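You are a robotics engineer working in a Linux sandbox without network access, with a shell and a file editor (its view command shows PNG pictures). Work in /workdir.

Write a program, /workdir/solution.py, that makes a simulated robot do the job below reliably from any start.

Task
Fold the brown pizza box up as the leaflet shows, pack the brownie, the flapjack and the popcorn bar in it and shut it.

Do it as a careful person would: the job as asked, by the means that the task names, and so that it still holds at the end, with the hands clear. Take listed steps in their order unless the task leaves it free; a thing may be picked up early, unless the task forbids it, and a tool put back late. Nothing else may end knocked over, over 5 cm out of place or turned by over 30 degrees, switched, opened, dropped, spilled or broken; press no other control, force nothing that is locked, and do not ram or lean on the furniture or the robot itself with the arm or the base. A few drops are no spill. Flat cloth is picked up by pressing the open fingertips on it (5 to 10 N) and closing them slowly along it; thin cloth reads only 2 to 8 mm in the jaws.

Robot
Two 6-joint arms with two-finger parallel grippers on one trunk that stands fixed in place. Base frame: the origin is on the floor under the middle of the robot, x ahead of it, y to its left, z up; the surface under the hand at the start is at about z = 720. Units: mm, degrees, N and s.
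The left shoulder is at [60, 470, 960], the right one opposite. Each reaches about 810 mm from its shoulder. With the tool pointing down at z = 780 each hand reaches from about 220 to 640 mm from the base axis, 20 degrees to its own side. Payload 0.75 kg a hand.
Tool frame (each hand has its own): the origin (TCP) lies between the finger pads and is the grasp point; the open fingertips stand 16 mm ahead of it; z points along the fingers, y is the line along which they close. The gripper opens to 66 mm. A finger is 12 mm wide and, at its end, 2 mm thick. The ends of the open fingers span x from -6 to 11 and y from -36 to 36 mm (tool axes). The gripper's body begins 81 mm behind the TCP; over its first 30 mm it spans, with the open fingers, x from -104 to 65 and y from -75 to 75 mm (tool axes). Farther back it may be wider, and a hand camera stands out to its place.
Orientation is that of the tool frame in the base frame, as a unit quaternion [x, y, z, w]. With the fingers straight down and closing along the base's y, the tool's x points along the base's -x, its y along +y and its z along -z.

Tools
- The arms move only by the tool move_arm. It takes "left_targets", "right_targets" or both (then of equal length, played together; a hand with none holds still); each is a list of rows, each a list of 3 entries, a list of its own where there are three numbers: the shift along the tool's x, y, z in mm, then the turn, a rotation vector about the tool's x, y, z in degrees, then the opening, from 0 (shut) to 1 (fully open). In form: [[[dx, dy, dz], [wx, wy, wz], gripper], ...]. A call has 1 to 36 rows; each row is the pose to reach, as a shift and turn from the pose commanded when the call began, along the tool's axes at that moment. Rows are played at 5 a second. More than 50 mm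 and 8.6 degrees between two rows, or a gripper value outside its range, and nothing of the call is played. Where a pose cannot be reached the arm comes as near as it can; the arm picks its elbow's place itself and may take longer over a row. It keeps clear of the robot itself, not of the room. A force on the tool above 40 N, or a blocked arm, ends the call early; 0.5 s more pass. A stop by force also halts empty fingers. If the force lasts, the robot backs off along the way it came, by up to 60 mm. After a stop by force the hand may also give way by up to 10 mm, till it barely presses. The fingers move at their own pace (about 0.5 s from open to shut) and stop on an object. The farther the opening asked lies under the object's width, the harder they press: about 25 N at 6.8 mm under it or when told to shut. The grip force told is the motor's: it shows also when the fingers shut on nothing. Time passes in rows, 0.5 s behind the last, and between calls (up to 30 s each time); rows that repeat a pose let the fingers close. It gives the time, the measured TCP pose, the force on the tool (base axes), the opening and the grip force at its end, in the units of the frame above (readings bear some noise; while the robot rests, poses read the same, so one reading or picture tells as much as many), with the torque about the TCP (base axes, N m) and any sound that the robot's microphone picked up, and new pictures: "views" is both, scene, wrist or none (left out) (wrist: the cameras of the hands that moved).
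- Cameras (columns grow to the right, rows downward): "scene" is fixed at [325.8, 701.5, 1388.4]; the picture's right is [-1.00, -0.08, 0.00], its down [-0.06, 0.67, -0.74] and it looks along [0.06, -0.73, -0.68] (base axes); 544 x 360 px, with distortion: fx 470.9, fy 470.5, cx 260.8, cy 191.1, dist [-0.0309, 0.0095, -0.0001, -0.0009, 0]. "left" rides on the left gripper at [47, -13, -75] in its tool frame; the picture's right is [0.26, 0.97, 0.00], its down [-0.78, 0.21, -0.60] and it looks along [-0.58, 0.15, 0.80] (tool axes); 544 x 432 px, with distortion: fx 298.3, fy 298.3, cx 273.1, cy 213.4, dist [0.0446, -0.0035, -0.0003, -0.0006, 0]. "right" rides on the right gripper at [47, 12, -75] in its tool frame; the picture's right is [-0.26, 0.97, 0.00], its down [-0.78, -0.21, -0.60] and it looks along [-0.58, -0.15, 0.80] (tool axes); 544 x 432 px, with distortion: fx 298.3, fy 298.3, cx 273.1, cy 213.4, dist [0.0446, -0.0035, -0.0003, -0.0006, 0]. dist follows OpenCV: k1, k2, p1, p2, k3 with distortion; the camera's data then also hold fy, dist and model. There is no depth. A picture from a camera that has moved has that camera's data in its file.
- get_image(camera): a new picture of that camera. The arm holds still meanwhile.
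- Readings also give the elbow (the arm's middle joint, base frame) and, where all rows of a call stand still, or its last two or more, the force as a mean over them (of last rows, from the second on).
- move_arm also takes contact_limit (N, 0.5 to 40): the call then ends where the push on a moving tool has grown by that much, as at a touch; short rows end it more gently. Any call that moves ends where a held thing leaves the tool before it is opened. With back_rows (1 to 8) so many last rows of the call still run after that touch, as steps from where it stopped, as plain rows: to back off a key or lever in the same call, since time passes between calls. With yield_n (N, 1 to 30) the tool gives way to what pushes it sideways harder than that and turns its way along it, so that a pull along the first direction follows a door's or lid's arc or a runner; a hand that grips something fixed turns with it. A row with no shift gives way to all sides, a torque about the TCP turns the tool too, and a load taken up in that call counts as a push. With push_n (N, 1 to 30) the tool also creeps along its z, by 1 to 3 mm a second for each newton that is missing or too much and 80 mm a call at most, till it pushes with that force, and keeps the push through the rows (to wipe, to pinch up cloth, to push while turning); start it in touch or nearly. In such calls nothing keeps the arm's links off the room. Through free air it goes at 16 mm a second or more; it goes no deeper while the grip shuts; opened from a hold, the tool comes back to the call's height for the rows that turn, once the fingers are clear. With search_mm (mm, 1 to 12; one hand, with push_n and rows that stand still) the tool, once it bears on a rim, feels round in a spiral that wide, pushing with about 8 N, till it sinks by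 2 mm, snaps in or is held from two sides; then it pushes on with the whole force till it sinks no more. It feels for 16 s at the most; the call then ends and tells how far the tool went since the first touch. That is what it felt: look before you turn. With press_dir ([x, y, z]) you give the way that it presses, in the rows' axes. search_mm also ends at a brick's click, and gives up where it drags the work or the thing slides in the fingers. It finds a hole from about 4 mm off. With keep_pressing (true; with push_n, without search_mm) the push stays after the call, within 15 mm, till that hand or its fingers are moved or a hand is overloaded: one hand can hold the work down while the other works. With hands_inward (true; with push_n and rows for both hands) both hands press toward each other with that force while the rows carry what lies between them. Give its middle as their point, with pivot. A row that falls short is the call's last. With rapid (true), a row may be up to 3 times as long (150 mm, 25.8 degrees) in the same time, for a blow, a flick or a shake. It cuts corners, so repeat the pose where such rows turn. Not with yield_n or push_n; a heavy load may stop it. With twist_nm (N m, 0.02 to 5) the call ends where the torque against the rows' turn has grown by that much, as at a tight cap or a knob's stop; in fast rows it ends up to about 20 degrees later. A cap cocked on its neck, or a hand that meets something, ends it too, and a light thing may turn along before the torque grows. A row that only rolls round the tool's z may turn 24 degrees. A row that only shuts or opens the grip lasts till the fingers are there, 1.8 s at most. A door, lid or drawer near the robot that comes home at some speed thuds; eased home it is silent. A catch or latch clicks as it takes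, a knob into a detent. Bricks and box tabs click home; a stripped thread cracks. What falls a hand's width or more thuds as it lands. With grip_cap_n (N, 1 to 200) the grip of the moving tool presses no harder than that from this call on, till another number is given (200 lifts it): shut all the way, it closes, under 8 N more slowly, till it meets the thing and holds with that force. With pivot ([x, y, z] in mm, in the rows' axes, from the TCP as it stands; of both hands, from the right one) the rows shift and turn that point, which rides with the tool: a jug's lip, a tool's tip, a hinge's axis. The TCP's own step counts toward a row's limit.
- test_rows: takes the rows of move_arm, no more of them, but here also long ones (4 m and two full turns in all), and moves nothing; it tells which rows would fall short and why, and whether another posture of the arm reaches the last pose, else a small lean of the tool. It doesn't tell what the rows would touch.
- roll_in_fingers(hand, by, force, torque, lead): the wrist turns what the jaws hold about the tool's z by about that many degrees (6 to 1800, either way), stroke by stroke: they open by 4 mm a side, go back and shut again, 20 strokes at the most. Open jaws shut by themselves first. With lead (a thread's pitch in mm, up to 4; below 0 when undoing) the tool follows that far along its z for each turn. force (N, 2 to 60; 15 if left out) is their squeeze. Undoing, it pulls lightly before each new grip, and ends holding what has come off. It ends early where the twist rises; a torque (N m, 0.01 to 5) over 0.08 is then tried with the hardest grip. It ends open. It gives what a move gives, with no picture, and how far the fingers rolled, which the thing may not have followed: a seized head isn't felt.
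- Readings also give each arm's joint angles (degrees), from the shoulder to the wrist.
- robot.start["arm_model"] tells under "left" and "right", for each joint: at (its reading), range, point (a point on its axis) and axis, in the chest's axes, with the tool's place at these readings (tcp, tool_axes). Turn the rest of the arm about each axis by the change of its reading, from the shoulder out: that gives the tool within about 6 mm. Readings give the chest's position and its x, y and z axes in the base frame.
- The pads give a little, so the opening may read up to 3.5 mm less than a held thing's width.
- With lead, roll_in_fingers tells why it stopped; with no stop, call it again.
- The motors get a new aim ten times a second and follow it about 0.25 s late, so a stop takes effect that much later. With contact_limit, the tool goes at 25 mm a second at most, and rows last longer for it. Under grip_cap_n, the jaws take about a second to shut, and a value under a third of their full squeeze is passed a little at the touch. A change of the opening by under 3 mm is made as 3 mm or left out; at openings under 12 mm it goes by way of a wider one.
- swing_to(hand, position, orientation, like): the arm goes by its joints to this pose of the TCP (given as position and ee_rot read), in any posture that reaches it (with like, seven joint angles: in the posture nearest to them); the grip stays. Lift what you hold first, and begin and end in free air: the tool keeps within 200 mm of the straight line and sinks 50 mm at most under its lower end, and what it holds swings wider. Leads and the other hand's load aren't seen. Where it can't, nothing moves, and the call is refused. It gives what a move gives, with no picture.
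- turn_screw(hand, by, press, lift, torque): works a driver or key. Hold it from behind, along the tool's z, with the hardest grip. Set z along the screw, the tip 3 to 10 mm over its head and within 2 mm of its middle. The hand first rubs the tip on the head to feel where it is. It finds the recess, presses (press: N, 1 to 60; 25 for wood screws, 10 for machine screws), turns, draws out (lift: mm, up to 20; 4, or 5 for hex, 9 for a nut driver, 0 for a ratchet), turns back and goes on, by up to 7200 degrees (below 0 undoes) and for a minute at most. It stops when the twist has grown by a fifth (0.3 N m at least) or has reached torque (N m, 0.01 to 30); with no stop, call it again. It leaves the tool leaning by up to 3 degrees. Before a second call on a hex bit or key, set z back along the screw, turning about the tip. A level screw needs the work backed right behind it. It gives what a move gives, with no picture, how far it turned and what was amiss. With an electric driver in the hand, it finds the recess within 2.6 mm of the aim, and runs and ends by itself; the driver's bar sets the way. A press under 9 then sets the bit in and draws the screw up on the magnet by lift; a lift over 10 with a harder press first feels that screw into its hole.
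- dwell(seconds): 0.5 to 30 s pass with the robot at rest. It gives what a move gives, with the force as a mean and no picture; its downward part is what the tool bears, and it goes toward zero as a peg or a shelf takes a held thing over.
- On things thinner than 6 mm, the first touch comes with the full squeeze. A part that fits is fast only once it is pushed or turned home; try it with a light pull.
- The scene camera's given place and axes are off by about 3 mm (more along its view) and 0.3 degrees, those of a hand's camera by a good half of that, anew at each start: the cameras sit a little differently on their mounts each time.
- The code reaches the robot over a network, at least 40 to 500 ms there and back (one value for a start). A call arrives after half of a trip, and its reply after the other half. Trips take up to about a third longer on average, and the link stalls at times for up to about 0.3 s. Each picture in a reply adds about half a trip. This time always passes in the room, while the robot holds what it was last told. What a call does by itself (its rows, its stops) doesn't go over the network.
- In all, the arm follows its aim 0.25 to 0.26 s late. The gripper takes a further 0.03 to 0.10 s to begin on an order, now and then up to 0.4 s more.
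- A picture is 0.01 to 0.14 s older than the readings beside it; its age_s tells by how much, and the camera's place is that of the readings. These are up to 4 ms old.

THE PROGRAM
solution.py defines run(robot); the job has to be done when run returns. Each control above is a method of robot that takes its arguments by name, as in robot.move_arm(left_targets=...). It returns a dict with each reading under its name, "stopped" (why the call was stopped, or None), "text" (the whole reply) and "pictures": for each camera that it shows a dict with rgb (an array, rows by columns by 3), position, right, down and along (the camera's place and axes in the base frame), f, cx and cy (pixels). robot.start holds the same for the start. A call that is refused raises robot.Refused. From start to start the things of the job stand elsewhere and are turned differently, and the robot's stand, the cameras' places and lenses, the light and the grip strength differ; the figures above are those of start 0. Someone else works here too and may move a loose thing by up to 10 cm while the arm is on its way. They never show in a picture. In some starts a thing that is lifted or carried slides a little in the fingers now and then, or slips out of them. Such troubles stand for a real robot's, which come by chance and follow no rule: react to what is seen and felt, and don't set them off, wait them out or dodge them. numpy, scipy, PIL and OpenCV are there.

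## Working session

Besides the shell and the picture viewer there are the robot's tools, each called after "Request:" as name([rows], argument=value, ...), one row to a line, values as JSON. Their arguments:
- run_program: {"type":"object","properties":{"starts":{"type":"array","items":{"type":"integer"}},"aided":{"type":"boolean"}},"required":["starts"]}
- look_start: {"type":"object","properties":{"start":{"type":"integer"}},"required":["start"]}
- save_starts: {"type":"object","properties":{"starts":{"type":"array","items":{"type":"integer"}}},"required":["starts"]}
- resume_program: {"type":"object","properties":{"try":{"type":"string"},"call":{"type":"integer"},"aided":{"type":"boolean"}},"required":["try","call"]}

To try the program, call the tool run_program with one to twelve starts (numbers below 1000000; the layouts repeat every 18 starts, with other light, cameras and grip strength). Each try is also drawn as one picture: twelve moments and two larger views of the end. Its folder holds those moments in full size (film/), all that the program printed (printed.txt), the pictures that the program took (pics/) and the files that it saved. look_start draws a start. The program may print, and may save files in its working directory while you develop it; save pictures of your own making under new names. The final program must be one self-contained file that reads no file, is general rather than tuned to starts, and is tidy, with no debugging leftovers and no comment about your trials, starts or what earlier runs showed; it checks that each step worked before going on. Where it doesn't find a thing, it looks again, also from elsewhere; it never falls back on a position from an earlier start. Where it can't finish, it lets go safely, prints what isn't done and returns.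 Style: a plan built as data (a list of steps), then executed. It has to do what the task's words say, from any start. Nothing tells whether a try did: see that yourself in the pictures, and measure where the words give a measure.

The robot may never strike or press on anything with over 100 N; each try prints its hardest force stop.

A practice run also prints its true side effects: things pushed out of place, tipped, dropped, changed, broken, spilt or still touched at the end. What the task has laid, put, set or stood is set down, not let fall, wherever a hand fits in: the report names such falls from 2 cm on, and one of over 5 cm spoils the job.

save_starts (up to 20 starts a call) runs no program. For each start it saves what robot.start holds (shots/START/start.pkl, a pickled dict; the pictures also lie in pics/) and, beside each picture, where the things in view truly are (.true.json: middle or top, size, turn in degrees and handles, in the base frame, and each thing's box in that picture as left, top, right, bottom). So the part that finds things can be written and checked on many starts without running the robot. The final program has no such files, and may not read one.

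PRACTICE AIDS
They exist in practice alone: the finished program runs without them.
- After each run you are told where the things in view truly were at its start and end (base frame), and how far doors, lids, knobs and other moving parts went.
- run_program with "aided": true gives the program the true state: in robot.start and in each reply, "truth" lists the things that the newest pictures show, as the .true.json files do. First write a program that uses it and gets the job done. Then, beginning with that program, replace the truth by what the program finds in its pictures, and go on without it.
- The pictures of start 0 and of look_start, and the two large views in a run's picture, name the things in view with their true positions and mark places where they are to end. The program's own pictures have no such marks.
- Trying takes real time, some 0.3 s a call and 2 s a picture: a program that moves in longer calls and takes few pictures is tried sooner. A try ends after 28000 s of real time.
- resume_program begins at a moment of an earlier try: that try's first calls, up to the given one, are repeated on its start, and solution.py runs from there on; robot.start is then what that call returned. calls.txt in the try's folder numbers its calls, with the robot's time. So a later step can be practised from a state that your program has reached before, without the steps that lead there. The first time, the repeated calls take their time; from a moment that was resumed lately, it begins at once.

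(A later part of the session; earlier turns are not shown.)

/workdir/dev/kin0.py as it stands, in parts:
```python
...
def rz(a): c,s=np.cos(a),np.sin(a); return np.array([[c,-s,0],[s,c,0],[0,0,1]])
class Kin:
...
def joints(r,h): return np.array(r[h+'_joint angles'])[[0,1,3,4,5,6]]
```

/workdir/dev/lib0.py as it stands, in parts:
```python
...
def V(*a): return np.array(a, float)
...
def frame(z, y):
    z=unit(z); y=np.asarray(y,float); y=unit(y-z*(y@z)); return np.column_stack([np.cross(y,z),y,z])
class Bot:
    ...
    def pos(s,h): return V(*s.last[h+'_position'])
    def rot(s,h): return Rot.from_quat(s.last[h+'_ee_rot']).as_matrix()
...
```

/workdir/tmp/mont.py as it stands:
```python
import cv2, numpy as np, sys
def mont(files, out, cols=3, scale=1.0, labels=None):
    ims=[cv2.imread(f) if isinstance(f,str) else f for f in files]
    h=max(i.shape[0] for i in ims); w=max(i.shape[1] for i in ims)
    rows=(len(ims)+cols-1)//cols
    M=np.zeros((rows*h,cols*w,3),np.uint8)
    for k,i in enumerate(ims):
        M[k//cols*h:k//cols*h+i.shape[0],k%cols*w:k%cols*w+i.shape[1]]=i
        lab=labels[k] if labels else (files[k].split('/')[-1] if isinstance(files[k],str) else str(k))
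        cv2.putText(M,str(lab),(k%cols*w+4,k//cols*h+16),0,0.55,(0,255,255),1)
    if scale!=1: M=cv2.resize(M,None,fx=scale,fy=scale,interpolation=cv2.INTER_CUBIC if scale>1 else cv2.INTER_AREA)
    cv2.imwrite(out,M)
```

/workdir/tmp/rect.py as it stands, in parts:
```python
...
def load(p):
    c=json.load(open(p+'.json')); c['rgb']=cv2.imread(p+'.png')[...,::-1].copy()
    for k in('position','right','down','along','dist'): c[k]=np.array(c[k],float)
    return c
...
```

View /workdir/tmp/a.png

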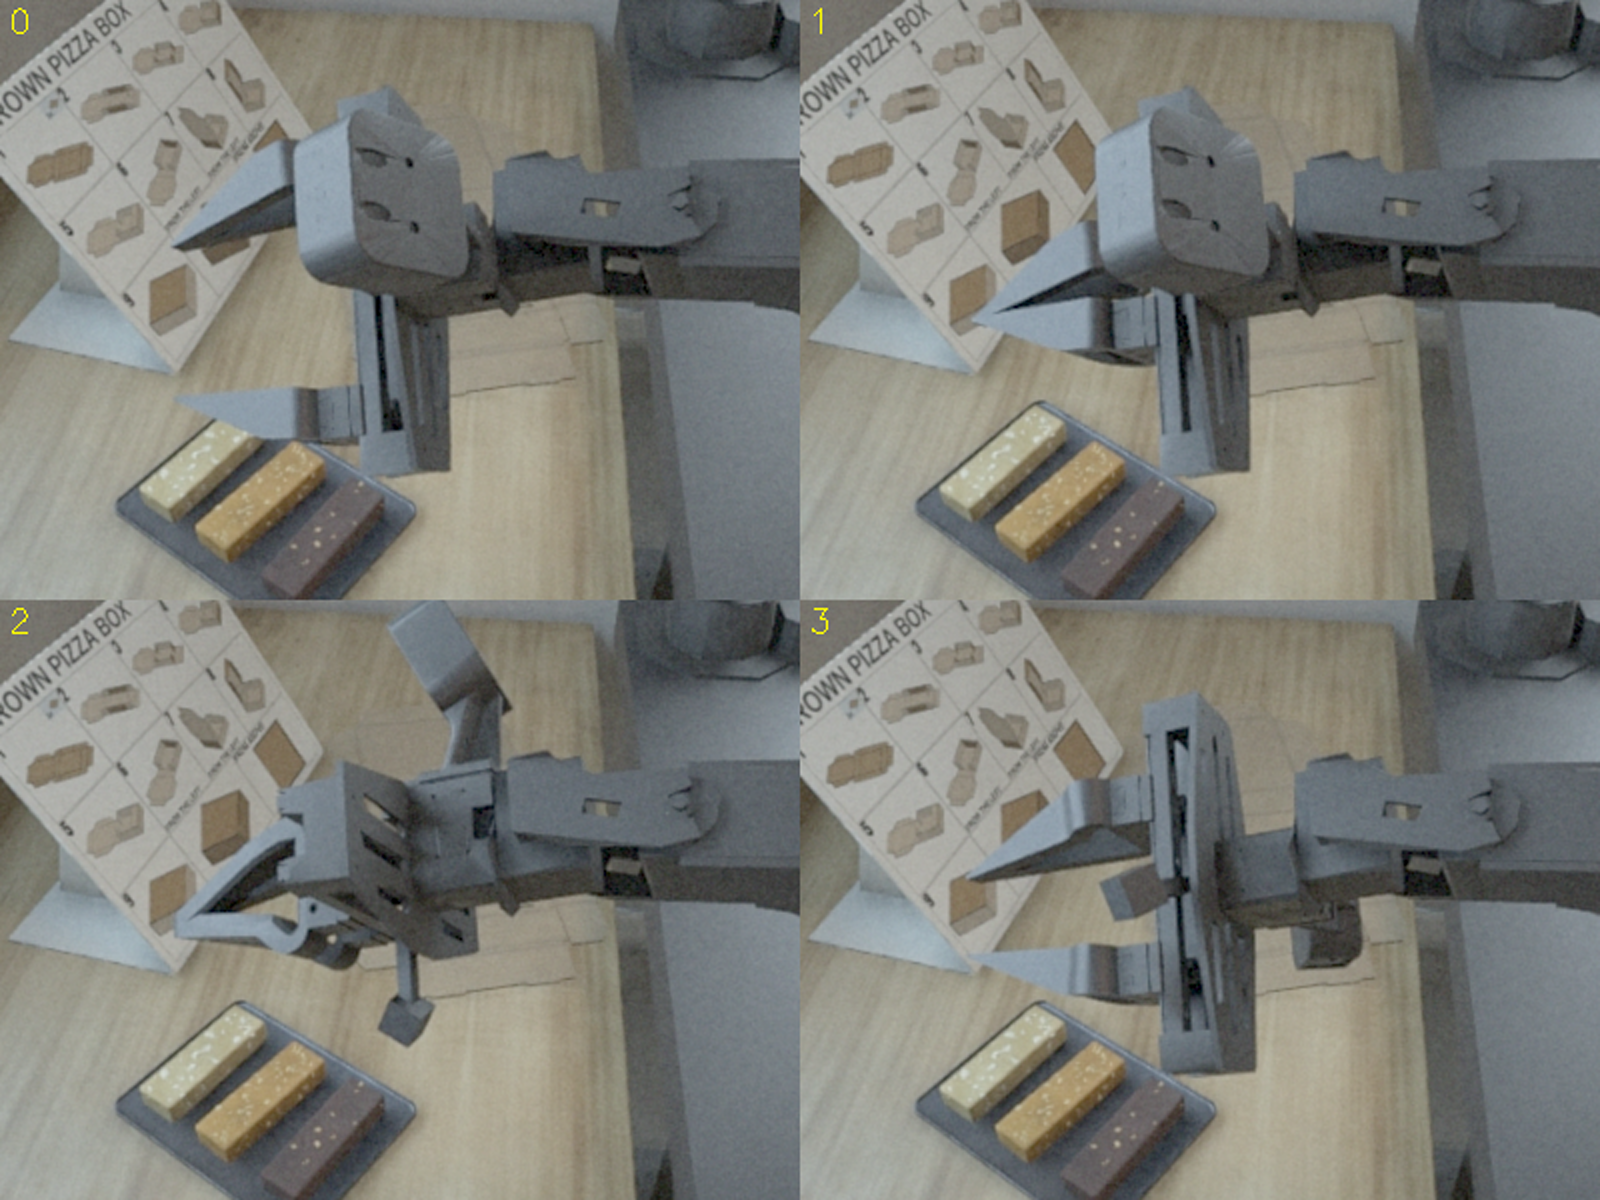

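```bash
cd /workdir && python3 -c "
import sys,glob,pickle; sys.path.insert(0,'tmp')
from mont import *
L=pickle.load(open('runs/003_start12/log.pkl','rb'))
ims=[r['pictures']['right']['rgb'].astype(float) for r in L[1:] if r['cmd'][0]=='right']
a=np.mean(ims,0)[...,::-1]; a=(255*(a/255)**.5).astype('uint8'); a=cv2.resize(a,None,fx=2.5,fy=2.5,interpolation=cv2.INTER_CUBIC)
for x in range(0,544,50): cv2.line(a,(int(x*2.5),0),(int(x*2.5),12),(0,0,255)); cv2.putText(a,str(x),(int(x*2.5),25),0,.5,(0,0,255))
cv2.imwrite('tmp/a.png',a)
from scipy.spatial.transform import Rotation as Rot
np.set_printoptions(precision=3,suppress=True,linewidth=200)
for i in range(0,18,3):
  d=pickle.load(open(f'shots/{i}/start.pkl','rb'))
  for h in('left','right'):
    p=d['pictures'][h]; R=np.array(d['arm_model'][h]['tool_axes']).T
    print(i,h,R.T@(p['position']-d[h+'_position']),R.T@p['along'],R.T@p['right'],p['cx'],p['cy'],p['dist'])
"
```

```text
0 left [ 48.894 -12.003 -75.269] [-0.576  0.153  0.803] [ 0.256  0.967 -0.001] 273.1 213.4 [ 0.045 -0.004 -0.    -0.001  0.   ]
0 right [ 46.324  13.077 -75.982] [-0.576 -0.153  0.803] [-0.256  0.967  0.   ] 273.1 213.4 [ 0.045 -0.004 -0.    -0.001  0.   ]
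3 left [ 46.018 -12.013 -75.6  ] [-0.578  0.152  0.802] [0.256 0.967 0.001] 273.1 213.4 [ 0.045 -0.004 -0.    -0.001  0.   ]
3 right [ 47.158  11.797 -75.889] [-0.578 -0.153  0.801] [-0.256  0.967 -0.   ] 273.1 213.4 [ 0.045 -0.004 -0.    -0.001  0.   ]
6 left [ 48.957 -12.991 -75.365] [-0.578  0.151  0.802] [0.255 0.967 0.001] 273.1 213.4 [ 0.045 -0.004 -0.    -0.001  0.   ]
6 right [ 46.729  13.472 -75.966] [-0.577 -0.154  0.802] [-0.257  0.967  0.001] 273.1 213.4 [ 0.045 -0.004 -0.    -0.001  0.   ]
9 left [ 46.039 -12.418 -75.222] [-0.576  0.153  0.803] [0.257 0.966 0.   ] 273.1 213.4 [ 0.045 -0.004 -0.    -0.001  0.   ]
9 right [ 47.649  11.942 -75.666] [-0.577 -0.152  0.803] [-0.255  0.967  0.   ] 273.1 213.4 [ 0.045 -0.004 -0.    -0.001  0.   ]
12 left [ 47.247 -11.455 -75.71 ] [-0.576  0.153  0.803] [ 0.256  0.967 -0.001] 273.1 213.4 [ 0.045 -0.004 -0.    -0.001  0.   ]
12 right [ 46.662  11.903 -75.75 ] [-0.576 -0.152  0.803] [-0.256  0.967 -0.   ] 273.1 213.4 [ 0.045 -0.004 -0.    -0.001  0.   ]
15 left [ 48.799 -12.896 -75.525] [-0.575  0.153  0.804] [ 0.256  0.967 -0.   ] 273.1 213.4 [ 0.045 -0.004 -0.    -0.001  0.   ]
15 right [ 46.771  12.97  -76.034] [-0.576 -0.153  0.803] [-0.256  0.967  0.001] 273.1 213.4 [ 0.045 -0.004 -0.    -0.001  0.   ]
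```

View /workdir/tmp/a.png

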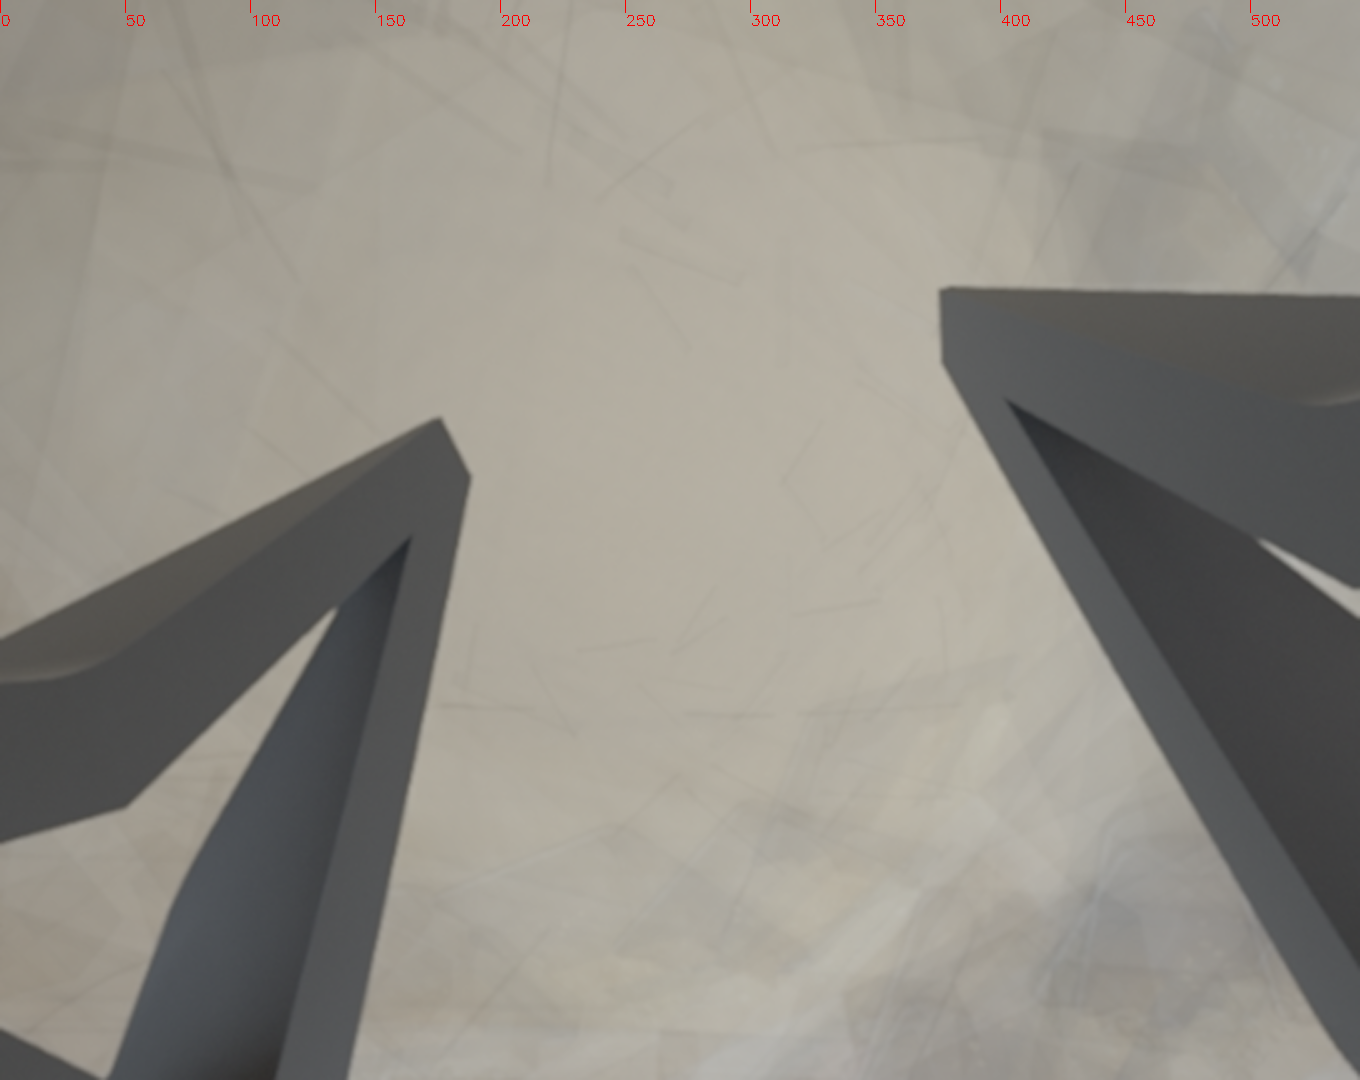

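```bash
cd /workdir && cat > tmp/f.py <<'E'
import sys,pickle,cv2,numpy as np
np.set_printoptions(precision=1,suppress=True,linewidth=200)
d=pickle.load(open('shots/12/start.pkl','rb')); h='right'
p=d['pictures'][h]; R=np.array(d['arm_model'][h]['tool_axes']).T
c=R.T@(p['position']-d[h+'_position']); C=R.T@np.column_stack([p['right'],p['down'],p['along']])
K=np.array([[p['f'],0,p['cx']],[0,p['fy'],p['cy']],[0,0,1]])
def ray(u):
    x=cv2.undistortPoints(np.array([[u]],float)/2.5-.3,K,p['dist'])[0,0]; return C@np.r_[x,1]
M=np.array([1,-1,1])
for n,a,b in[('tip+x',(441,417),(939,290)),('tip-x',(471,477),(942,362)),('hole',(412,535),(1003,397)),('knee',(110,660),(1290,400))]:
    ra,rb=ray(a)*M,ray(b); t=np.linalg.lstsq(np.c_[ra,-rb],c-c*M,rcond=None)[0]
    print(n,c*M+ra*t[0],c+rb*t[1],'plane',c+ray(a)*(-33-c[1])/ray(a)[1],c+rb*(33-c[1])/rb[1])
for a in[(348,1080),(400,820),(110,660),(0,683)]: print(c+ray(a)*(-33-c[1])/ray(a)[1])
for a in[(1360,1075),(1150,715),(1290,400)]: print(c+ray(a)*(33-c[1])/ray(a)[1])
for a in[(0,638),(1360,297)]:
    for z in(-10,-20,-30,-40): print(a,c+ray(a)*(z-c[2])/ray(a)[2])
# platform edge
sys.path.insert(0,'tmp'); from rect import *
for i,pts in[(1,[(100,246),(400,249)]),(2,[(130,357),(400,202)]),(0,[(352,100),(369,340)]),(6,[(250,245),(440,112)]),(15,[(150,290),(380,195)])]:
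    q=load(f'shots/{i}/pics/000_scene'); K=np.array([[q['f'],0,q['cx']],[0,q['fy'],q['cy']],[0,0,1]])
    for u in pts:
        x=cv2.undistortPoints(np.array([[u]],float),K,q['dist'])[0,0]; r=q['right']*x[0]+q['down']*x[1]+q['along']
        print(i,[q['position']+r*(z-q['position'][2])/r[2] for z in(800,833)])
E
python3 tmp/f.py
cat > dev/flat0.py <<'E'
def project(c,P):
    d=(P-c['p'])@c['C']; z=np.maximum(d[...,2],1.); x=d[...,0]/z; y=d[...,1]/z
    k1,k2,p1,p2,_=c['dist']; r=np.minimum(x*x+y*y,3); g=1+k1*r+k2*r*r
    return np.stack([c['f']*(x*g+2*p1*x*y+p2*(r+2*x*x))+c['cx'],c['fy']*(y*g+p1*(r+2*y*y)+2*p2*x*y)+c['cy']],-1)
def mkcam(r,h):
    p=r['pictures'][h]; c=dict(p); c['p']=V(*p['position']); c['C']=Rot.from_matrix(np.column_stack([p['right'],p['down'],p['along']])).as_matrix()
    c['g']=np.log(p['rgb'].astype(np.float32).mean(2)+4)
    m=np.ones(c['g'].shape,np.uint8)
    if h!='scene':
        R=Rot.from_quat(r[h+'_ee_rot']).as_matrix(); t=V(*r[h+'_position']); w=r[h+'_grip_width']/2
        for s in(1,-1):
            F=np.array([[x,s*(w+y),z] for x,z,th in[(10,18,3),(-5,18,3),(24,-30,22),(-25,-45,25),(-30,-60,25),(20,-55,25)] for y in(-1,th)])
            cv2.fillConvexPoly(m,cv2.convexHull(project(c,F@R.T+t).astype(np.int32)),0)
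        m=cv2.erode(m,np.ones((9,9),np.uint8))
    c['g']=np.where(m>0,c['g'],np.nan).astype(np.float32)
    return c
def sample(c,P):
    m=project(c,P).astype(np.float32); s=m.shape[:-1]; m=m.reshape(s[0],-1,2)
    return cv2.remap(c['g'],m[...,0],m[...,1],cv2.INTER_LINEAR,borderValue=np.nan).reshape(s)
LINES=[]
for s in(1,-1):
    LINES+=[(s*86.5,-86,s*86.5,86),(s*87.5,-95,s*87.5,-140),(s*87.5,92,s*87.5,140),(s*82.5,148,s*82.5,308)]
LINES+=[(-25,-91.6,25,-91.6),(-84,91.6,84,91.6),(-80,141,80,141),(-80,-144,80,-144),(-75,314,75,314),(90,88.2,133,88.2),(-90,88.2,-133,88.2),(90,-88.2,133,-88.2),(-90,-88.2,-133,-88.2)]
def segs(L,ln=16):
    P=[];D=[]
    for a,b,c,d in L:
        n=max(1,int(np.hypot(c-a,d-b)/ln))
        for k in range(n): f=(k+.5)/n; P.append([a+(c-a)*f,b+(d-b)*f,0]); D.append([(c-a)/n,(d-b)/n,0])
    return np.array(P),np.array(D)
from scipy.ndimage import gaussian_filter1d
def coarse(c,ctr,yaws,span=40):
    best=[]
    for yaw in yaws:
        Rb=rz(yaw); s=2.
        u=np.arange(-140-span,140+span,1.); v=np.arange(-150-span,320+span,1.)
        uu,vv=np.meshgrid(u,v); I=sample(c,np.stack([uu,vv,0*uu],-1)@Rb.T+ctr); I=cv2.resize(I,None,fx=.5,fy=.5,interpolation=cv2.INTER_AREA)
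        S=0
        for ax in(0,1):
            r=gaussian_filter1d(gaussian_filter1d(I,2.5,axis=1-ax,truncate=2),1.1,axis=ax,order=2,truncate=5); r=np.nan_to_num(np.clip(r/.012,0,1)-.15).astype(np.float32)
            T=np.zeros((235,140),np.float32)
            for a,b,cc,d in LINES:
                if (a==cc)==(ax==1): cv2.line(T,(int((a+140)/s),int((b+150)/s)),(int((cc+140)/s),int((d+150)/s)),1)
            S=S+cv2.matchTemplate(r,cv2.GaussianBlur(T,(0,0),1.2),cv2.TM_CCORR)
        j,i=np.unravel_index(S.argmax(),S.shape); best.append((S.max(),yaw,ctr+Rb@V(i*s-span,j*s-span,0)))
    return max(best,key=lambda b:b[0])
def refine(c,ctr,yaw):
    P,D=segs(LINES); Rb=rz(yaw); P=P@Rb.T+ctr; D=D@Rb.T; N=np.cross(D,[0,0,1.]); N/=np.linalg.norm(N,axis=1)[:,None]
    c=dict(c); o=np.arange(-22,22.1,.5); al=np.linspace(-.5,.5,17)
    for sig in(7,5,4,3,2.5,2,1.5,1.5):
        I=sample(c,P[:,None,None]+N[:,None,None]*o[None,:,None,None]+D[:,None,None]*al[None,None,:,None]).mean(2)
        r=np.nan_to_num(gaussian_filter1d(I,7,axis=1,truncate=2)-gaussian_filter1d(I,3,axis=1,truncate=3))
        sc=r*np.exp(-o**2/(2*(1.5*sig)**2)); k=np.clip(sc.argmax(1),3,len(o)-4); i=np.arange(len(k))
        for _ in range(2): k=k+(r[i,k+1]>r[i,k])-(r[i,k-1]>r[i,k])
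        a,b,e=r[i,k-1],r[i,k],r[i,k+1]; d=o[k]+.25*np.clip((a-e)/(a-2*b+e-1e-9),-2,2); w=np.clip(b/.02,0,1)*(b>.006)*(a!=0)*(e!=0)
        Q=P+N*d[:,None]; ray=Q-c['p']; n=np.cross(D,ray); n/=(n*N).sum(1)[:,None]
        J=np.c_[n,np.cross(ray,n)]; x=np.zeros(6)
        for _ in range(5):
            ww=w/(1+((d+J@x)/(.5*sig))**2)**2; H=J.T@(J*ww[:,None])+np.diag([1e-3]*3+[10]*3); x=np.linalg.solve(H,-J.T@(ww*d))
        c['p']=c['p']+x[:3]; c['C']=Rot.from_rotvec(x[3:]).as_matrix()@c['C']
    c['q']=ww.sum(); c['H']=H; c['res']=(d,ww)
    return c
E
cat > tmp/cal.py <<'E'
import sys; sys.path.insert(0,'tmp')
for f in('lib0','kin0','flat0'): exec(open(f'dev/{f}.py').read())
CEN={'front wall':(0,-116.2),'wall top':(0,-144.2),'right side':(111.1,0),'left side':(-111.1,0),'inner wall':(0,-171.5),'back wall':(0,116.3),'lid':(0,227.4),'':(0,0),'left front ear':(-111,-117.6),'right front ear':(111,-117.6),'left back ear':(-111,115.85),'right back ear':(111,115.85)}
out=[];acc=0;cnt=0
for st in(0,12,3):
    L=pickle.load(open(f'runs/003_start{st}/log.pkl','rb'))
    T={t['name'][16:]:t for r in L for t in r['truth'] if t['name'].startswith('brown p')}
    a=np.array([complex(*CEN[k]) for k in CEN if k in T]); b=np.array([complex(*T[k]['centre'][:2]) for k in CEN if k in T])
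    yaw=np.angle(((b-b.mean())*np.conj(a-a.mean())).sum()); t=b.mean()-a.mean()*np.exp(1j*yaw); ctr=V(t.real,t.imag,722.8)
    for r in L[1:]:
        h=r['cmd'][0]; c0=mkcam(r,h); s,y,ct=coarse(c0,ctr,yaw+np.radians(np.arange(-6,6.1,1.5)))
        c=dict(c0); Rr=rz(yaw-y); c['p']=Rr@(c['p']-ct)+ctr; c['C']=Rr@c['C']; c=refine(c,ctr,yaw)
        dR=c['C']@c0['C'].T; tp=V(*r[h+'_position']); tt=c['p']+dR@(tp-c0['p'])
        print(st,h,'%.0f'%c['q'],joints(r,h),tt-tp,Rot.from_matrix(dR).as_rotvec(degrees=True))
        out.append(dict(st=st,h=h,r={k:v for k,v in r.items() if k!='pictures'},dp=tt-tp,dR=dR,q=c['q'],H=c['H'],cp=c['p'],cp0=c0['p'],am=L[0]['arm_model']))
        if c['q']>20:
            vv,uu=np.meshgrid(np.arange(-210,370,1/3),np.arange(-150,150,1/3)); I=sample(c,np.stack([uu,vv,0*uu],-1)@rz(yaw).T+ctr)
            g=cv2.GaussianBlur(I,(0,0),1.5); g=np.hypot(*np.gradient(g)); ok=np.isfinite(g); acc=acc+np.nan_to_num(np.minimum(g,.03)); cnt=cnt+ok
pickle.dump(out,open('tmp/cal.pkl','wb'))
A=(acc+acc[::-1])/(cnt+cnt[::-1]+1e-3); A=cv2.cvtColor(np.clip(A[450:]*16000,0,255).astype('uint8'),cv2.COLOR_GRAY2BGR); np.save('tmp/avg.npy',A)
cv2.imwrite('tmp/a.png',A)
E
python3 tmp/cal.py | awk 'NR%3==0'
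```

```text
tip+x [ 5.3 36.2 23.9] [ 5.5 36.2 24. ] plane [  8.  -33.   17.3] [10.9 33.  10.9]
tip-x [-5.  35.8 22.9] [-4.5 35.9 23.1] plane [ -1.9 -33.   17. ] [ 1.6 33.  11.3]
hole [-1.2 37.7  3.5] [-0.7 37.7  3.8] plane [  3.3 -33.   -4. ] [  7.9  33.  -10.7]
knee [ 16.3  42.1 -34. ] [ 16.8  42.1 -33.6] plane [ 21.4 -33.  -41. ] [ 25.8  33.  -46.3]
[-16.7 -33.  -52.1]
[-12. -33. -32.]
[ 21.4 -33.  -41. ]
[ 25.2 -33.  -46.2]
[ -5.2  33.  -60.6]
[ -2.6  33.  -40.3]
[ 25.8  33.  -46.3]
(0, 638) [  5.3 -82.3 -10. ]
(0, 638) [ 11.6 -68.  -20. ]
(0, 638) [ 17.9 -53.7 -30. ]
(0, 638) [ 24.2 -39.3 -40. ]
(1360, 297) [  9.2  62.5 -10. ]
(1360, 297) [ 14.9  54.8 -20. ]
(1360, 297) [ 20.6  47.1 -30. ]
(1360, 297) [ 26.3  39.4 -40. ]
1 [array([173.9, 417.3, 800. ]), array([167.9, 406.2, 833. ])]
1 [array([ 179.5, -388.7,  800. ]), array([ 173.3, -379.3,  833. ])]
2 [array([180.2, 465.5, 800. ]), array([178.4, 456.9, 833. ])]
2 [array([ 191.1, -151.4,  800. ]), array([ 188.9, -139.3,  833. ])]
0 [array([ 191.9, -269.2,  800. ]), array([ 199.5, -214.7,  833. ])]
0 [array([205.1, 353.8, 800. ]), array([211.8, 373.3, 833. ])]
6 [array([183.2, 152. , 800. ]), array([169.4, 161.4, 833. ])]
6 [array([ 196.8, -417.2,  800. ]), array([ 182.5, -386.3,  833. ])]
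15 [array([256.6, 358.3, 800. ]), array([221. , 369.3, 833. ])]
15 [array([ 256.8, -345.7,  800. ]), array([ 221.2, -303.3,  833. ])]
0 right 30 [ 49.1  51.4  47.   12.3 116.8  24.2] [ 0.3 -0.9  0.6] [-2.4 -1.4 -1.2]
0 right 25 [ 46.2  17.  109.5   2.3  57.5 -28.4] [-0.6  1.3  1.4] [-1.9 -0.5 -2. ]
0 right 32 [ 46.3  15.1  95.5 -12.9  70.9 -79. ] [-2.1  4.3  2.7] [-2.  -0.7 -2. ]
0 right 36 [ 29.7  -2.6 119.8  -4.4  50.  -81.3] [-2.9  1.2  2.3] [-1.1  0.1 -1.7]
0 left 31 [ 53.3  66.3  26.5  20.3  93.6 -15.5] [-15.4   9.6  11.3] [ 4.  -2.3 -0.5]
0 left 51 [ 52.8  31.   76.2  16.   78.2 -16.8] [ 0.6 -0.6 -5.8] [ 2.3 -2.1 -2.3]
0 left 41 [ 66.9  55.6  33.4 -10.9 102.3 -18.9] [  9.1   3.4 -11.6] [-0.4 -2.3 -1.9]
0 left 29 [ 49.3  45.7  54.5   6.5  86.7 -65.5] [64.3 43.6 53.2] [ 6.1  3.1 -6.6]
0 left 17 [56.6 56.7 50.  26.3 55.  84.5] [-1.9 -0.4 -7.3] [ 1.  -2.2 -2.6]
12 right 22 [51.  27.1 97.5 12.4 60.3 -2.7] [-0.1 -1.2 -0.4] [ 1.2  0.1 -0.4]
12 right 24 [53.4 48.5 53.8 13.7 92.6 21.1] [-0.8 -0.4  1.3] [ 0.9  0.2 -0.4]
12 right 26 [ 41.4  26.9  96.6   1.5  56.8 -87.1] [-2.1  1.9  2.2] [ 0.2  0.3 -0.8]
12 right 30 [ 47.   36.2  66.8   5.9  97.1 -23. ] [-1.5  5.3  1.7] [-0.4  0.3 -0.9]
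12 right 27 [ 38.8  23.8 100.6  47.3  61.1  12.2] [-9.8  6.6 -3. ] [-0.6 -2.8 -2.4]
12 left 17 [59.9 54.2 50.1  5.5 73.7 42.9] [3.2 1.6 0.3] [-3.8  1.8 -1.2]
12 left 39 [ 62.4  34.8  82.8  -8.8  54.6 -17.2] [-2.5 -3.   3.8] [-1.9  1.7  0.4]
12 left 36 [ 65.   38.7  62.5 -15.6  86.2 -37.2] [-8.2 -8.6 -1.3] [-1.5  1.1 -0.5]
12 left 27 [ 65.5  51.8  46.5 -17.8  99.7 -31.6] [ -9.6  -3.  -11.2] [-3.7  1.5  0.3]
3 right 26 [ 57.9  23.9  89.   14.   53.8 105.9] [-11.1   8.7 -19.5] [-4.3 -6.3  4.7]
3 right 38 [ 39.8  15.9 100.8   7.3  76.9 -48.4] [ 2.1 -0.1 -0.9] [-1.1  0.7  5.9]
3 right 27 [ 39.9  22.2 100.7  39.2  70.8  30.9] [-4.3  1.1 -4.5] [ 0.2 -2.6  5. ]
3 right 22 [43.6 36.4 87.8 33.6 70.4 28.7] [-3.5 -1.8 -4.2] [ 0.7 -2.1  5.5]
3 right 23 [  50.4   37.1   85.4  -15.5   63.  -102.5] [ 1.  -0.3  0.3] [-2.4  0.2  5.5]
3 left 21 [58.  55.6 46.8 26.9 69.8 84.7] [-2.5  1.6  0.5] [-2.1  1.6  0.2]
3 left 48 [ 58.8  27.8  85.8  -2.2  67.5 -37.7] [-3.9  0.1  0.5] [-0.5  0.9  1.3]
3 left 44 [ 62.9  26.1  79.3  -7.2  72.9 -30.2] [-1.3 -4.7 -3.3] [-0.5  1.5  1.1]
3 left 45 [49.6 32.2 74.3 31.1 86.  -4.9] [-1.5  1.4  2. ] [-1.   1.4  0.5]
3 left 46 [ 60.3  59.7  18.9 -13.1 110.  -73.2] [ -8.4   6.5 -14.1] [-3.1  1.1  1.1]
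```

View /workdir/tmp/a.png

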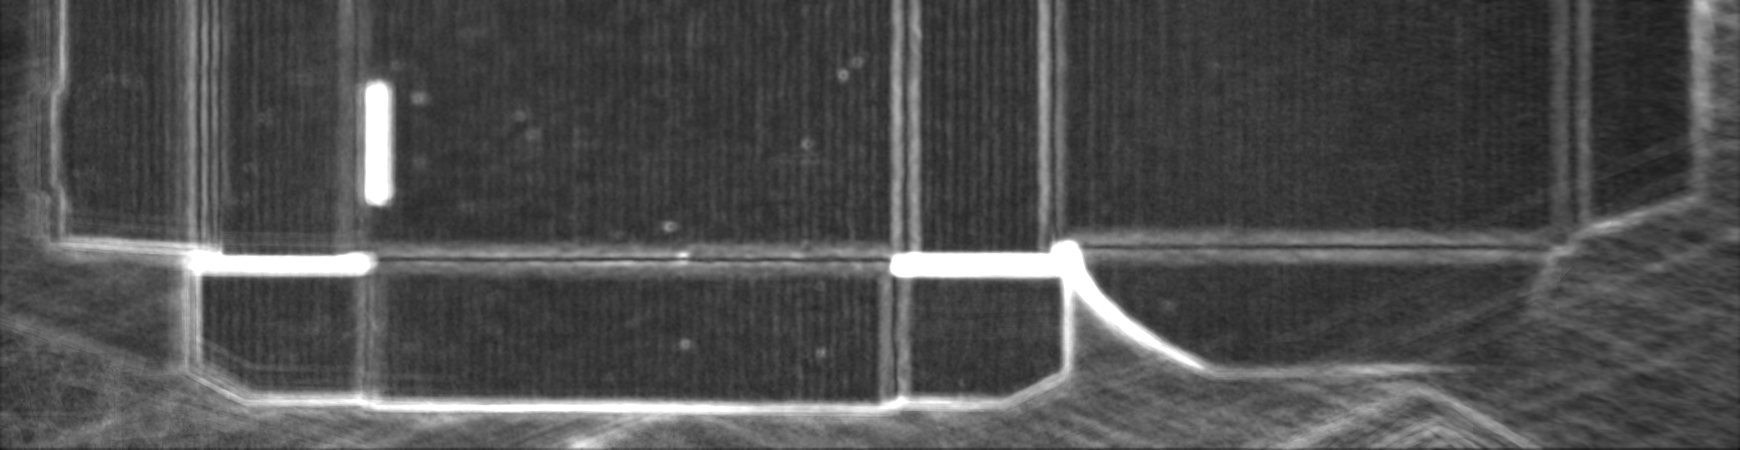

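```bash
cd /workdir
cat > dev/lib1.py <<'E'
def LOG(*a):
    with open('log.txt','a') as f: print(*a,file=f)
SH={'right side':'RS','left side':'LS','right front ear':'RFE','left front ear':'LFE','right back ear':'RBE','left back ear':'LBE','front wall':'FW','wall top':'WT','inner wall':'IW','back wall':'BW','lid':'LID','right lid wing':'RW','left lid wing':'LW','lid flap':'FL'}
class XB(Bot):
    def __init__(s,robot):
        super().__init__(robot); s.K={h:Kin(robot.start,h) for h in('left','right')} if 'arm_model' in robot.start else None; s.n=0; s.off={'left':V(0,0,0),'right':V(0,0,0)}; s.ang={}
        s.see(robot.start)
    def see(s,r):
        if not r.get('pictures') or not r.get('truth'): return ''
        T={t['name'][16:]:t for t in r['truth'] if t['name'].startswith('brown p')}; o=''
        if '' in T:
            s.c=V(*T['']['centre'][:2],720); s.B=rz(np.radians(T['']['yaw'])); o=f"box {T['']['centre']} {T['']['yaw']} t{T['']['tilt']} "
        for k,t in T.items():
            if k in SH: s.ang[SH[k]]=t['now']
        return o+' '.join(f"{SH[k]}={t['now']:.0f}" for k,t in T.items() if k in SH and abs(t['now'])>.6)
    def W(s,p): return s.c+s.B@V(*p)
    def pose(s,h,p,R,g,tip=None):
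        tip=V(3.5,0,16) if tip is None else V(3.5,tip*g*33,16)
        R=s.B@R; return [s.W(p)-R@tip-s.off[h],R,g]
    def path(s,tag,step=40,turn=8,hold=0,**kw):
        goals={h:kw.pop(h) for h in('left','right') if h in kw}
        m=max(len(g) for g in goals.values()); rows={h:[] for h in goals}; cur={h:s.cmd[h] for h in goals}
        for i in range(m):
            nx={h:g[min(i,len(g)-1)] for h,g in goals.items()}
            n=max([1]+[int(np.ceil(max(np.linalg.norm(nx[h][0]-cur[h][0])/step,np.degrees(Rot.from_matrix(cur[h][1].T@nx[h][1]).magnitude())/turn))) for h in goals])
            for h in goals:
                w=Rot.from_matrix(cur[h][1].T@nx[h][1]).as_rotvec()
                rows[h]+=[[cur[h][0]+(nx[h][0]-cur[h][0])*k/n,cur[h][1]@Rot.from_rotvec(w*k/n).as_matrix(),nx[h][2]] for k in range(1,n+1)]
            cur=nx
        for h in goals: rows[h]+=[rows[h][-1]]*hold
        N=len(rows[h])
        for a in range(0,N,36):
            k2=dict(kw)
            if a+36<N: k2.pop('views',None)
            for h in goals:
                c=s.cmd[h]; k2[h+'_targets']=[[(c[1].T@(p-c[0])).tolist(),Rot.from_matrix(c[1].T@R).as_rotvec(degrees=True).tolist(),float(g)] for p,R,g in rows[h][a:a+36]]; s.cmd[h]=rows[h][a:a+36][-1]
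            r=s.last=s.r.move_arm(**k2); s.n+=1
            extra=[l for l in r['text'].split('\n') if not l.startswith(('left_','right_','chest','time','left joints','right joints'))]
            if r['stopped'] or extra: LOG('   !!',r['stopped'],extra)
            if r['stopped']:
                for h in goals: s.cmd[h]=[s.pos(h),s.rot(h),s.cmd[h][2]]
                break
        o=s.see(r)
        LOG(s.n,tag,' '.join(f"{h[0]}: e{s.B.T@(s.pos(h)-s.cmd[h][0])} z{s.pos(h)[2]:.1f} F{s.B.T@V(*r[h+'_wrist_force'])} g{r[h+'_grip_width']}" for h in goals),o)
        for c,p in r.get('pictures',{}).items(): cv2.imwrite(f'{c}_{s.n:03d}_{tag}.jpg',p['rgb'][...,::-1],[1,95])
        return r
def tool(ydir,lean=0,az=0):
    # ydir: azimuth of tool y in the box frame; the hand's body leans by lean toward azimuth az
    a=np.radians(az); y=np.radians(ydir)
    return Rot.from_rotvec(np.radians(lean)*V(-np.sin(a),np.cos(a),0)).as_matrix()@frame(V(0,0,-1),V(np.cos(y),np.sin(y),0))
E
cat > dev/e3.py <<'E'
def run(robot):
    b=XB(robot); b.off={'left':V(-3,-3,0),'right':V(-1,1,1)}
    RL=tool(0,25,-90); RR=tool(180,15,180)
    L=lambda *p: b.pose('left',p,RL,0.0)
    R=lambda *p: b.pose('right',p,RR,1.0,1)
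    b.path('above',right=[R(-145,50,120)],left=[L(10,-160,150)])
    b.path('above',right=[R(-145,50,20)],left=[L(10,-60,25)],views='both',hold=2)
    for z in(5,0,-5,-10):
        b.path('down',right=[R(-145,50,max(z,-5))],left=[L(10,-60,z)],step=5,hold=2)
    b.path('edge',right=[R(-130,50,-3)],step=4,hold=2,views='both')
    arc=lambda a,r: R(-86.5-r*np.cos(np.radians(a)),50,r*np.sin(np.radians(a)))
    b.path('a20',right=[arc(a,42) for a in(5,10,15,20)],step=4,hold=2,views='both')
    b.path('a50',right=[arc(a,42) for a in(30,40,50)],step=4,hold=2,views='both')
    b.path('a90',right=[arc(a,38) for a in(60,70,80,90)],step=4,hold=2,views='both')
    b.path('rel',right=[R(-145,50,38)],step=6,hold=2,views='both')
    b.path('wait',right=[R(-145,50,38)],hold=25,views='both')
    b.path('a120',right=[R(-100,50,25)]+[arc(a,35) for a in(90,105,120)],step=5,hold=2,views='both')
    b.path('rel',right=[R(-145,50,30)],step=6,hold=2,views='both')
    b.path('a150',right=[R(-100,50,25)]+[arc(a,35) for a in(90,105,120,135,150)],step=5,hold=2,views='both')
    b.path('rel',right=[arc(120,35),R(-145,50,30)],step=6,hold=2,views='both')
    b.path('wait',right=[R(-145,50,38)],hold=30,views='both')
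E
cat dev/lib0.py dev/kin0.py dev/lib1.py dev/e3.py > solution.py
cat > tmp/v.py <<'E'
import sys,glob,re; sys.path.insert(0,'tmp')
from mont import *
d=sorted(glob.glob('runs/'+sys.argv[1]+'*'))[-1]
f=[x for pat in sys.argv[2].split(',') for x in sorted(glob.glob(d+'/'+pat+'*.jpg'))]
cols=int(sys.argv[3]) if len(sys.argv)>3 else 3; sc=float(sys.argv[4]) if len(sys.argv)>4 else 1
ims=[(255*(cv2.imread(i)/255)**.75).astype('uint8') for i in f]
if len(sys.argv)>5:
    x0,y0,x1,y1=map(int,sys.argv[5].split(',')); ims=[i[y0:y1,x0:x1] for i in ims]
ims=[cv2.resize(i,None,fx=sc,fy=sc,interpolation=cv2.INTER_CUBIC if sc>1 else cv2.INTER_AREA) for i in ims]
mont(ims,'tmp/a.png',cols,1,[x.split('/')[-1][:-4] for x in f])
E
```

```text
(no output)
```

Request:
run_program(starts=[12], aided=true)

```text
start 12: the program ran to its end; ended at 54 s after 17 calls; force stops 0; side effects: none; picture: runs/004_start12/film.png
truly, at the start (base frame, mm): brown pizza box middle [366.0, -72.0, 721.0], turned -162.0 degrees; brownie middle [421.0, 251.0, 736.0], turned 42.0 degrees; brown pizza box inside top [366.0, -74.0, 723.0], turned -162.0 degrees; flapjack middle [376.0, 305.0, 736.0], turned 38.0 degrees; popcorn bar middle [332.0, 358.0, 736.0], turned 41.0 degrees; small baking tray middle [376.0, 305.0, 723.0], turned 40.0 degrees; brown pizza box front wall middle [330.0, 39.0, 721.0], turned to -0.0 degrees (shut 90.0, open 0.0); brown pizza box wall top middle [322.0, 65.0, 721.0], turned to -0.0 degrees (shut 90.0, open 0.0); brown pizza box inner wall middle [313.0, 91.0, 721.0], turned to 0.0 degrees (shut 90.0, open 0.0); brown pizza box left side middle [472.0, -38.0, 721.0], turned to 0.0 degrees (shut 90.0, open 0.0); brown pizza box right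 side middle [260.0, -106.0, 721.0], turned to 0.0 degrees (shut 90.0, open 0.0); brown pizza box left front ear middle [435.0, 74.0, 721.0], turned to -0.0 degrees (shut 90.0, open 0.0); brown pizza box right front ear middle [224.0, 6.0, 721.0], turned to -0.0 degrees (shut 90.0, open 0.0); brown pizza box back wall middle [402.0, -183.0, 721.0], turned to -0.0 degrees (shut 90.0, open 0.0); brown pizza box left back ear middle [507.0, -148.0, 721.0], turned to 0.0 degrees (shut 90.0, open 0.0); brown pizza box right back ear middle [296.0, -216.0, 721.0], turned to 0.0 degrees (shut 90.0, open 0.0)
truly, at the end (base frame, mm): brown pizza box middle [366.0, -72.0, 721.0], turned -162.0 degrees; brownie middle [421.0, 251.0, 736.0], turned 42.0 degrees; brown pizza box inside top [366.0, -74.0, 723.0], turned -162.0 degrees; flapjack middle [376.0, 305.0, 736.0], turned 38.0 degrees; popcorn bar middle [332.0, 358.0, 736.0], turned 41.0 degrees; brown pizza box inner wall middle [313.0, 91.0, 721.0], turned to 0.0 degrees (shut 90.0, open 0.0); brown pizza box wall top middle [322.0, 65.0, 721.0], turned to -0.0 degrees (shut 90.0, open 0.0); brown pizza box front wall middle [330.0, 39.0, 721.0], turned to -0.0 degrees (shut 90.0, open 0.0); brown pizza box left side middle [472.0, -38.0, 721.0], turned to 0.0 degrees (shut 90.0, open 0.0); brown pizza box left front ear middle [435.0, 74.0, 721.0], turned to -0.0 degrees (shut 90.0, open 0.0); brown pizza box right front ear middle [224.0, 6.0, 721.0], turned to -0.0 degrees (shut 90.0, open 0.0); brown pizza box left back ear middle [507.0, -148.0, 721.0], turned to 0.0 degrees (shut 90.0, open 0.0); brown pizza box back wall middle [402.0, -183.0, 721.0], turned to -0.0 degrees (shut 90.0, open 0.0); small baking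 tray middle [376.0, 305.0, 723.0], turned 40.0 degrees; brown pizza box right side middle [260.0, -106.0, 721.0], turned to 0.0 degrees (shut 90.0, open 0.0); brown pizza box right back ear middle [296.0, -216.0, 721.0], turned to 0.0 degrees (shut 90.0, open 0.0)
truly, parts that move: brown pizza box front wall turns from 90 (shut) to 0 (open) degrees: -0 at the start, -0 to -0 on the way, -0 at the end; brown pizza box wall top turns from 90 (shut) to 0 (open) degrees: -0 at the start, -0 to -0 on the way, -0 at the end; brown pizza box inner wall turns from 90 (shut) to 0 (open) degrees: 0 at the start, 0 to 0 on the way, 0 at the end; brown pizza box left side turns from 90 (shut) to 0 (open) degrees: 0 at the start, 0 to 0 on the way, 0 at the end; brown pizza box right side turns from 90 (shut) to 0 (open) degrees: 0 at the start, 0 to 0 on the way, 0 at the end; brown pizza box left front ear turns from 90 (shut) to 0 (open) degrees: -0 at the start, -0 to -0 on the way, -0 at the end; brown pizza box right front ear turns from 90 (shut) to 0 (open) degrees: -0 at the start, -0 to -0 on the way, -0 at the end; brown pizza box back wall turns from 90 (shut) to 0 (open) degrees: -0 at the start, -0 to -0 on the way, -0 at the end
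```

```bash
cd /workdir; cat runs/004*/log.txt; python3 tmp/v.py 004 'scene_00[279],right_00[2789],right_01[01]' 3 0.9
```

```text
   !! None ['right hand out of reach, approached as far as the arm can: row 9 (row 9: the arm is stretched; short by 14.0 mm and 5.0 degrees)']
1 above l: e[-63.  -90.4  29.2] z912.2 F[-0.7 -0.6  2.6] g0.0 r: e[ 50.2 -48.2  47.6] z910.6 F[-1.3 -0.5  0.2] g66.0 
2 above l: e[ -24.1 -121.4   14.5] z772.5 F[ 2.6 -7.2  3. ] g0.0 r: e[ 42.3 -52.9  49.1] z812.1 F[8.5 5.5 1.1] g66.0 box [366.0, -72.0, 721.0] -162.0 t0 
3 down l: e[ -24.  -121.2   14.9] z752.9 F[ 2.8 -5.1  4.1] g0.0 r: e[ 41.  -55.   49.5] z797.5 F[14.9  9.2  2. ] g66.0 
4 down l: e[ -24.3 -121.3   15.5] z748.5 F[ 3.9 -5.3  3.5] g0.0 r: e[ 40.8 -56.2  50.1] z793.1 F[6.3 3.7 2.7] g66.0 
5 down l: e[ -25.4 -121.8   16.3] z744.3 F[ 2.6 -3.8  4. ] g0.0 r: e[ 40.9 -56.8  49.5] z787.5 F[10.2  6.1  1.7] g66.0 
6 down l: e[ -25.7 -122.1   16.6] z739.6 F[ 4.  -4.9  4.1] g0.0 r: e[ 41.  -56.9  49.4] z787.4 F[9.4 5.9 1.9] g66.0 
7 edge r: e[ 42.2 -48.2  34.4] z774.4 F[-16.2 -10.1  -4.4] g66.0 box [366.0, -72.0, 721.0] -162.0 t0 
8 a20 r: e[ 43.7 -44.9  34.5] z791.9 F[-14.6  -6.9  -3.4] g66.0 box [366.0, -72.0, 721.0] -162.0 t0 
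9 a50 r: e[ 42.5 -38.9  33.4] z808.6 F[-15.3  -8.9  -3.9] g66.0 box [366.0, -72.0, 721.0] -162.0 t0 
10 a90 r: e[ 39.6 -25.1  31.8] z812.8 F[-11.9  -6.6  -3.6] g66.0 box [366.0, -72.0, 721.0] -162.0 t0 
11 rel r: e[ 46.6 -54.   49.2] z830.2 F[15.   9.1 -0.1] g66.0 box [366.0, -72.0, 721.0] -162.0 t0 
12 wait r: e[ 46.2 -54.1  49.1] z830.1 F[10.9  5.9  0.7] g66.0 box [366.0, -72.0, 721.0] -162.0 t0 
13 a120 r: e[ 36.1 -16.6  32.1] z805.4 F[-10.6  -7.4  -3.5] g66.0 box [366.0, -72.0, 721.0] -162.0 t0 
14 rel r: e[ 45.1 -54.3  47.9] z820.9 F[15.6  9.   0. ] g66.0 box [366.0, -72.0, 721.0] -162.0 t0 
15 a150 r: e[ 32.3 -11.2  31. ] z791.5 F[-9.2 -4.4 -4.1] g66.0 box [366.0, -72.0, 721.0] -162.0 t0 
16 rel r: e[ 44.7 -54.8  49.1] z822.1 F[15.2  9.3 -0.6] g66.0 box [366.0, -72.0, 721.0] -162.0 t0 
17 wait r: e[ 46.7 -53.6  40.8] z821.8 F[-2.  -0.3 -1.4] g66.0 box [366.0, -72.0, 721.0] -162.0 t0 
```

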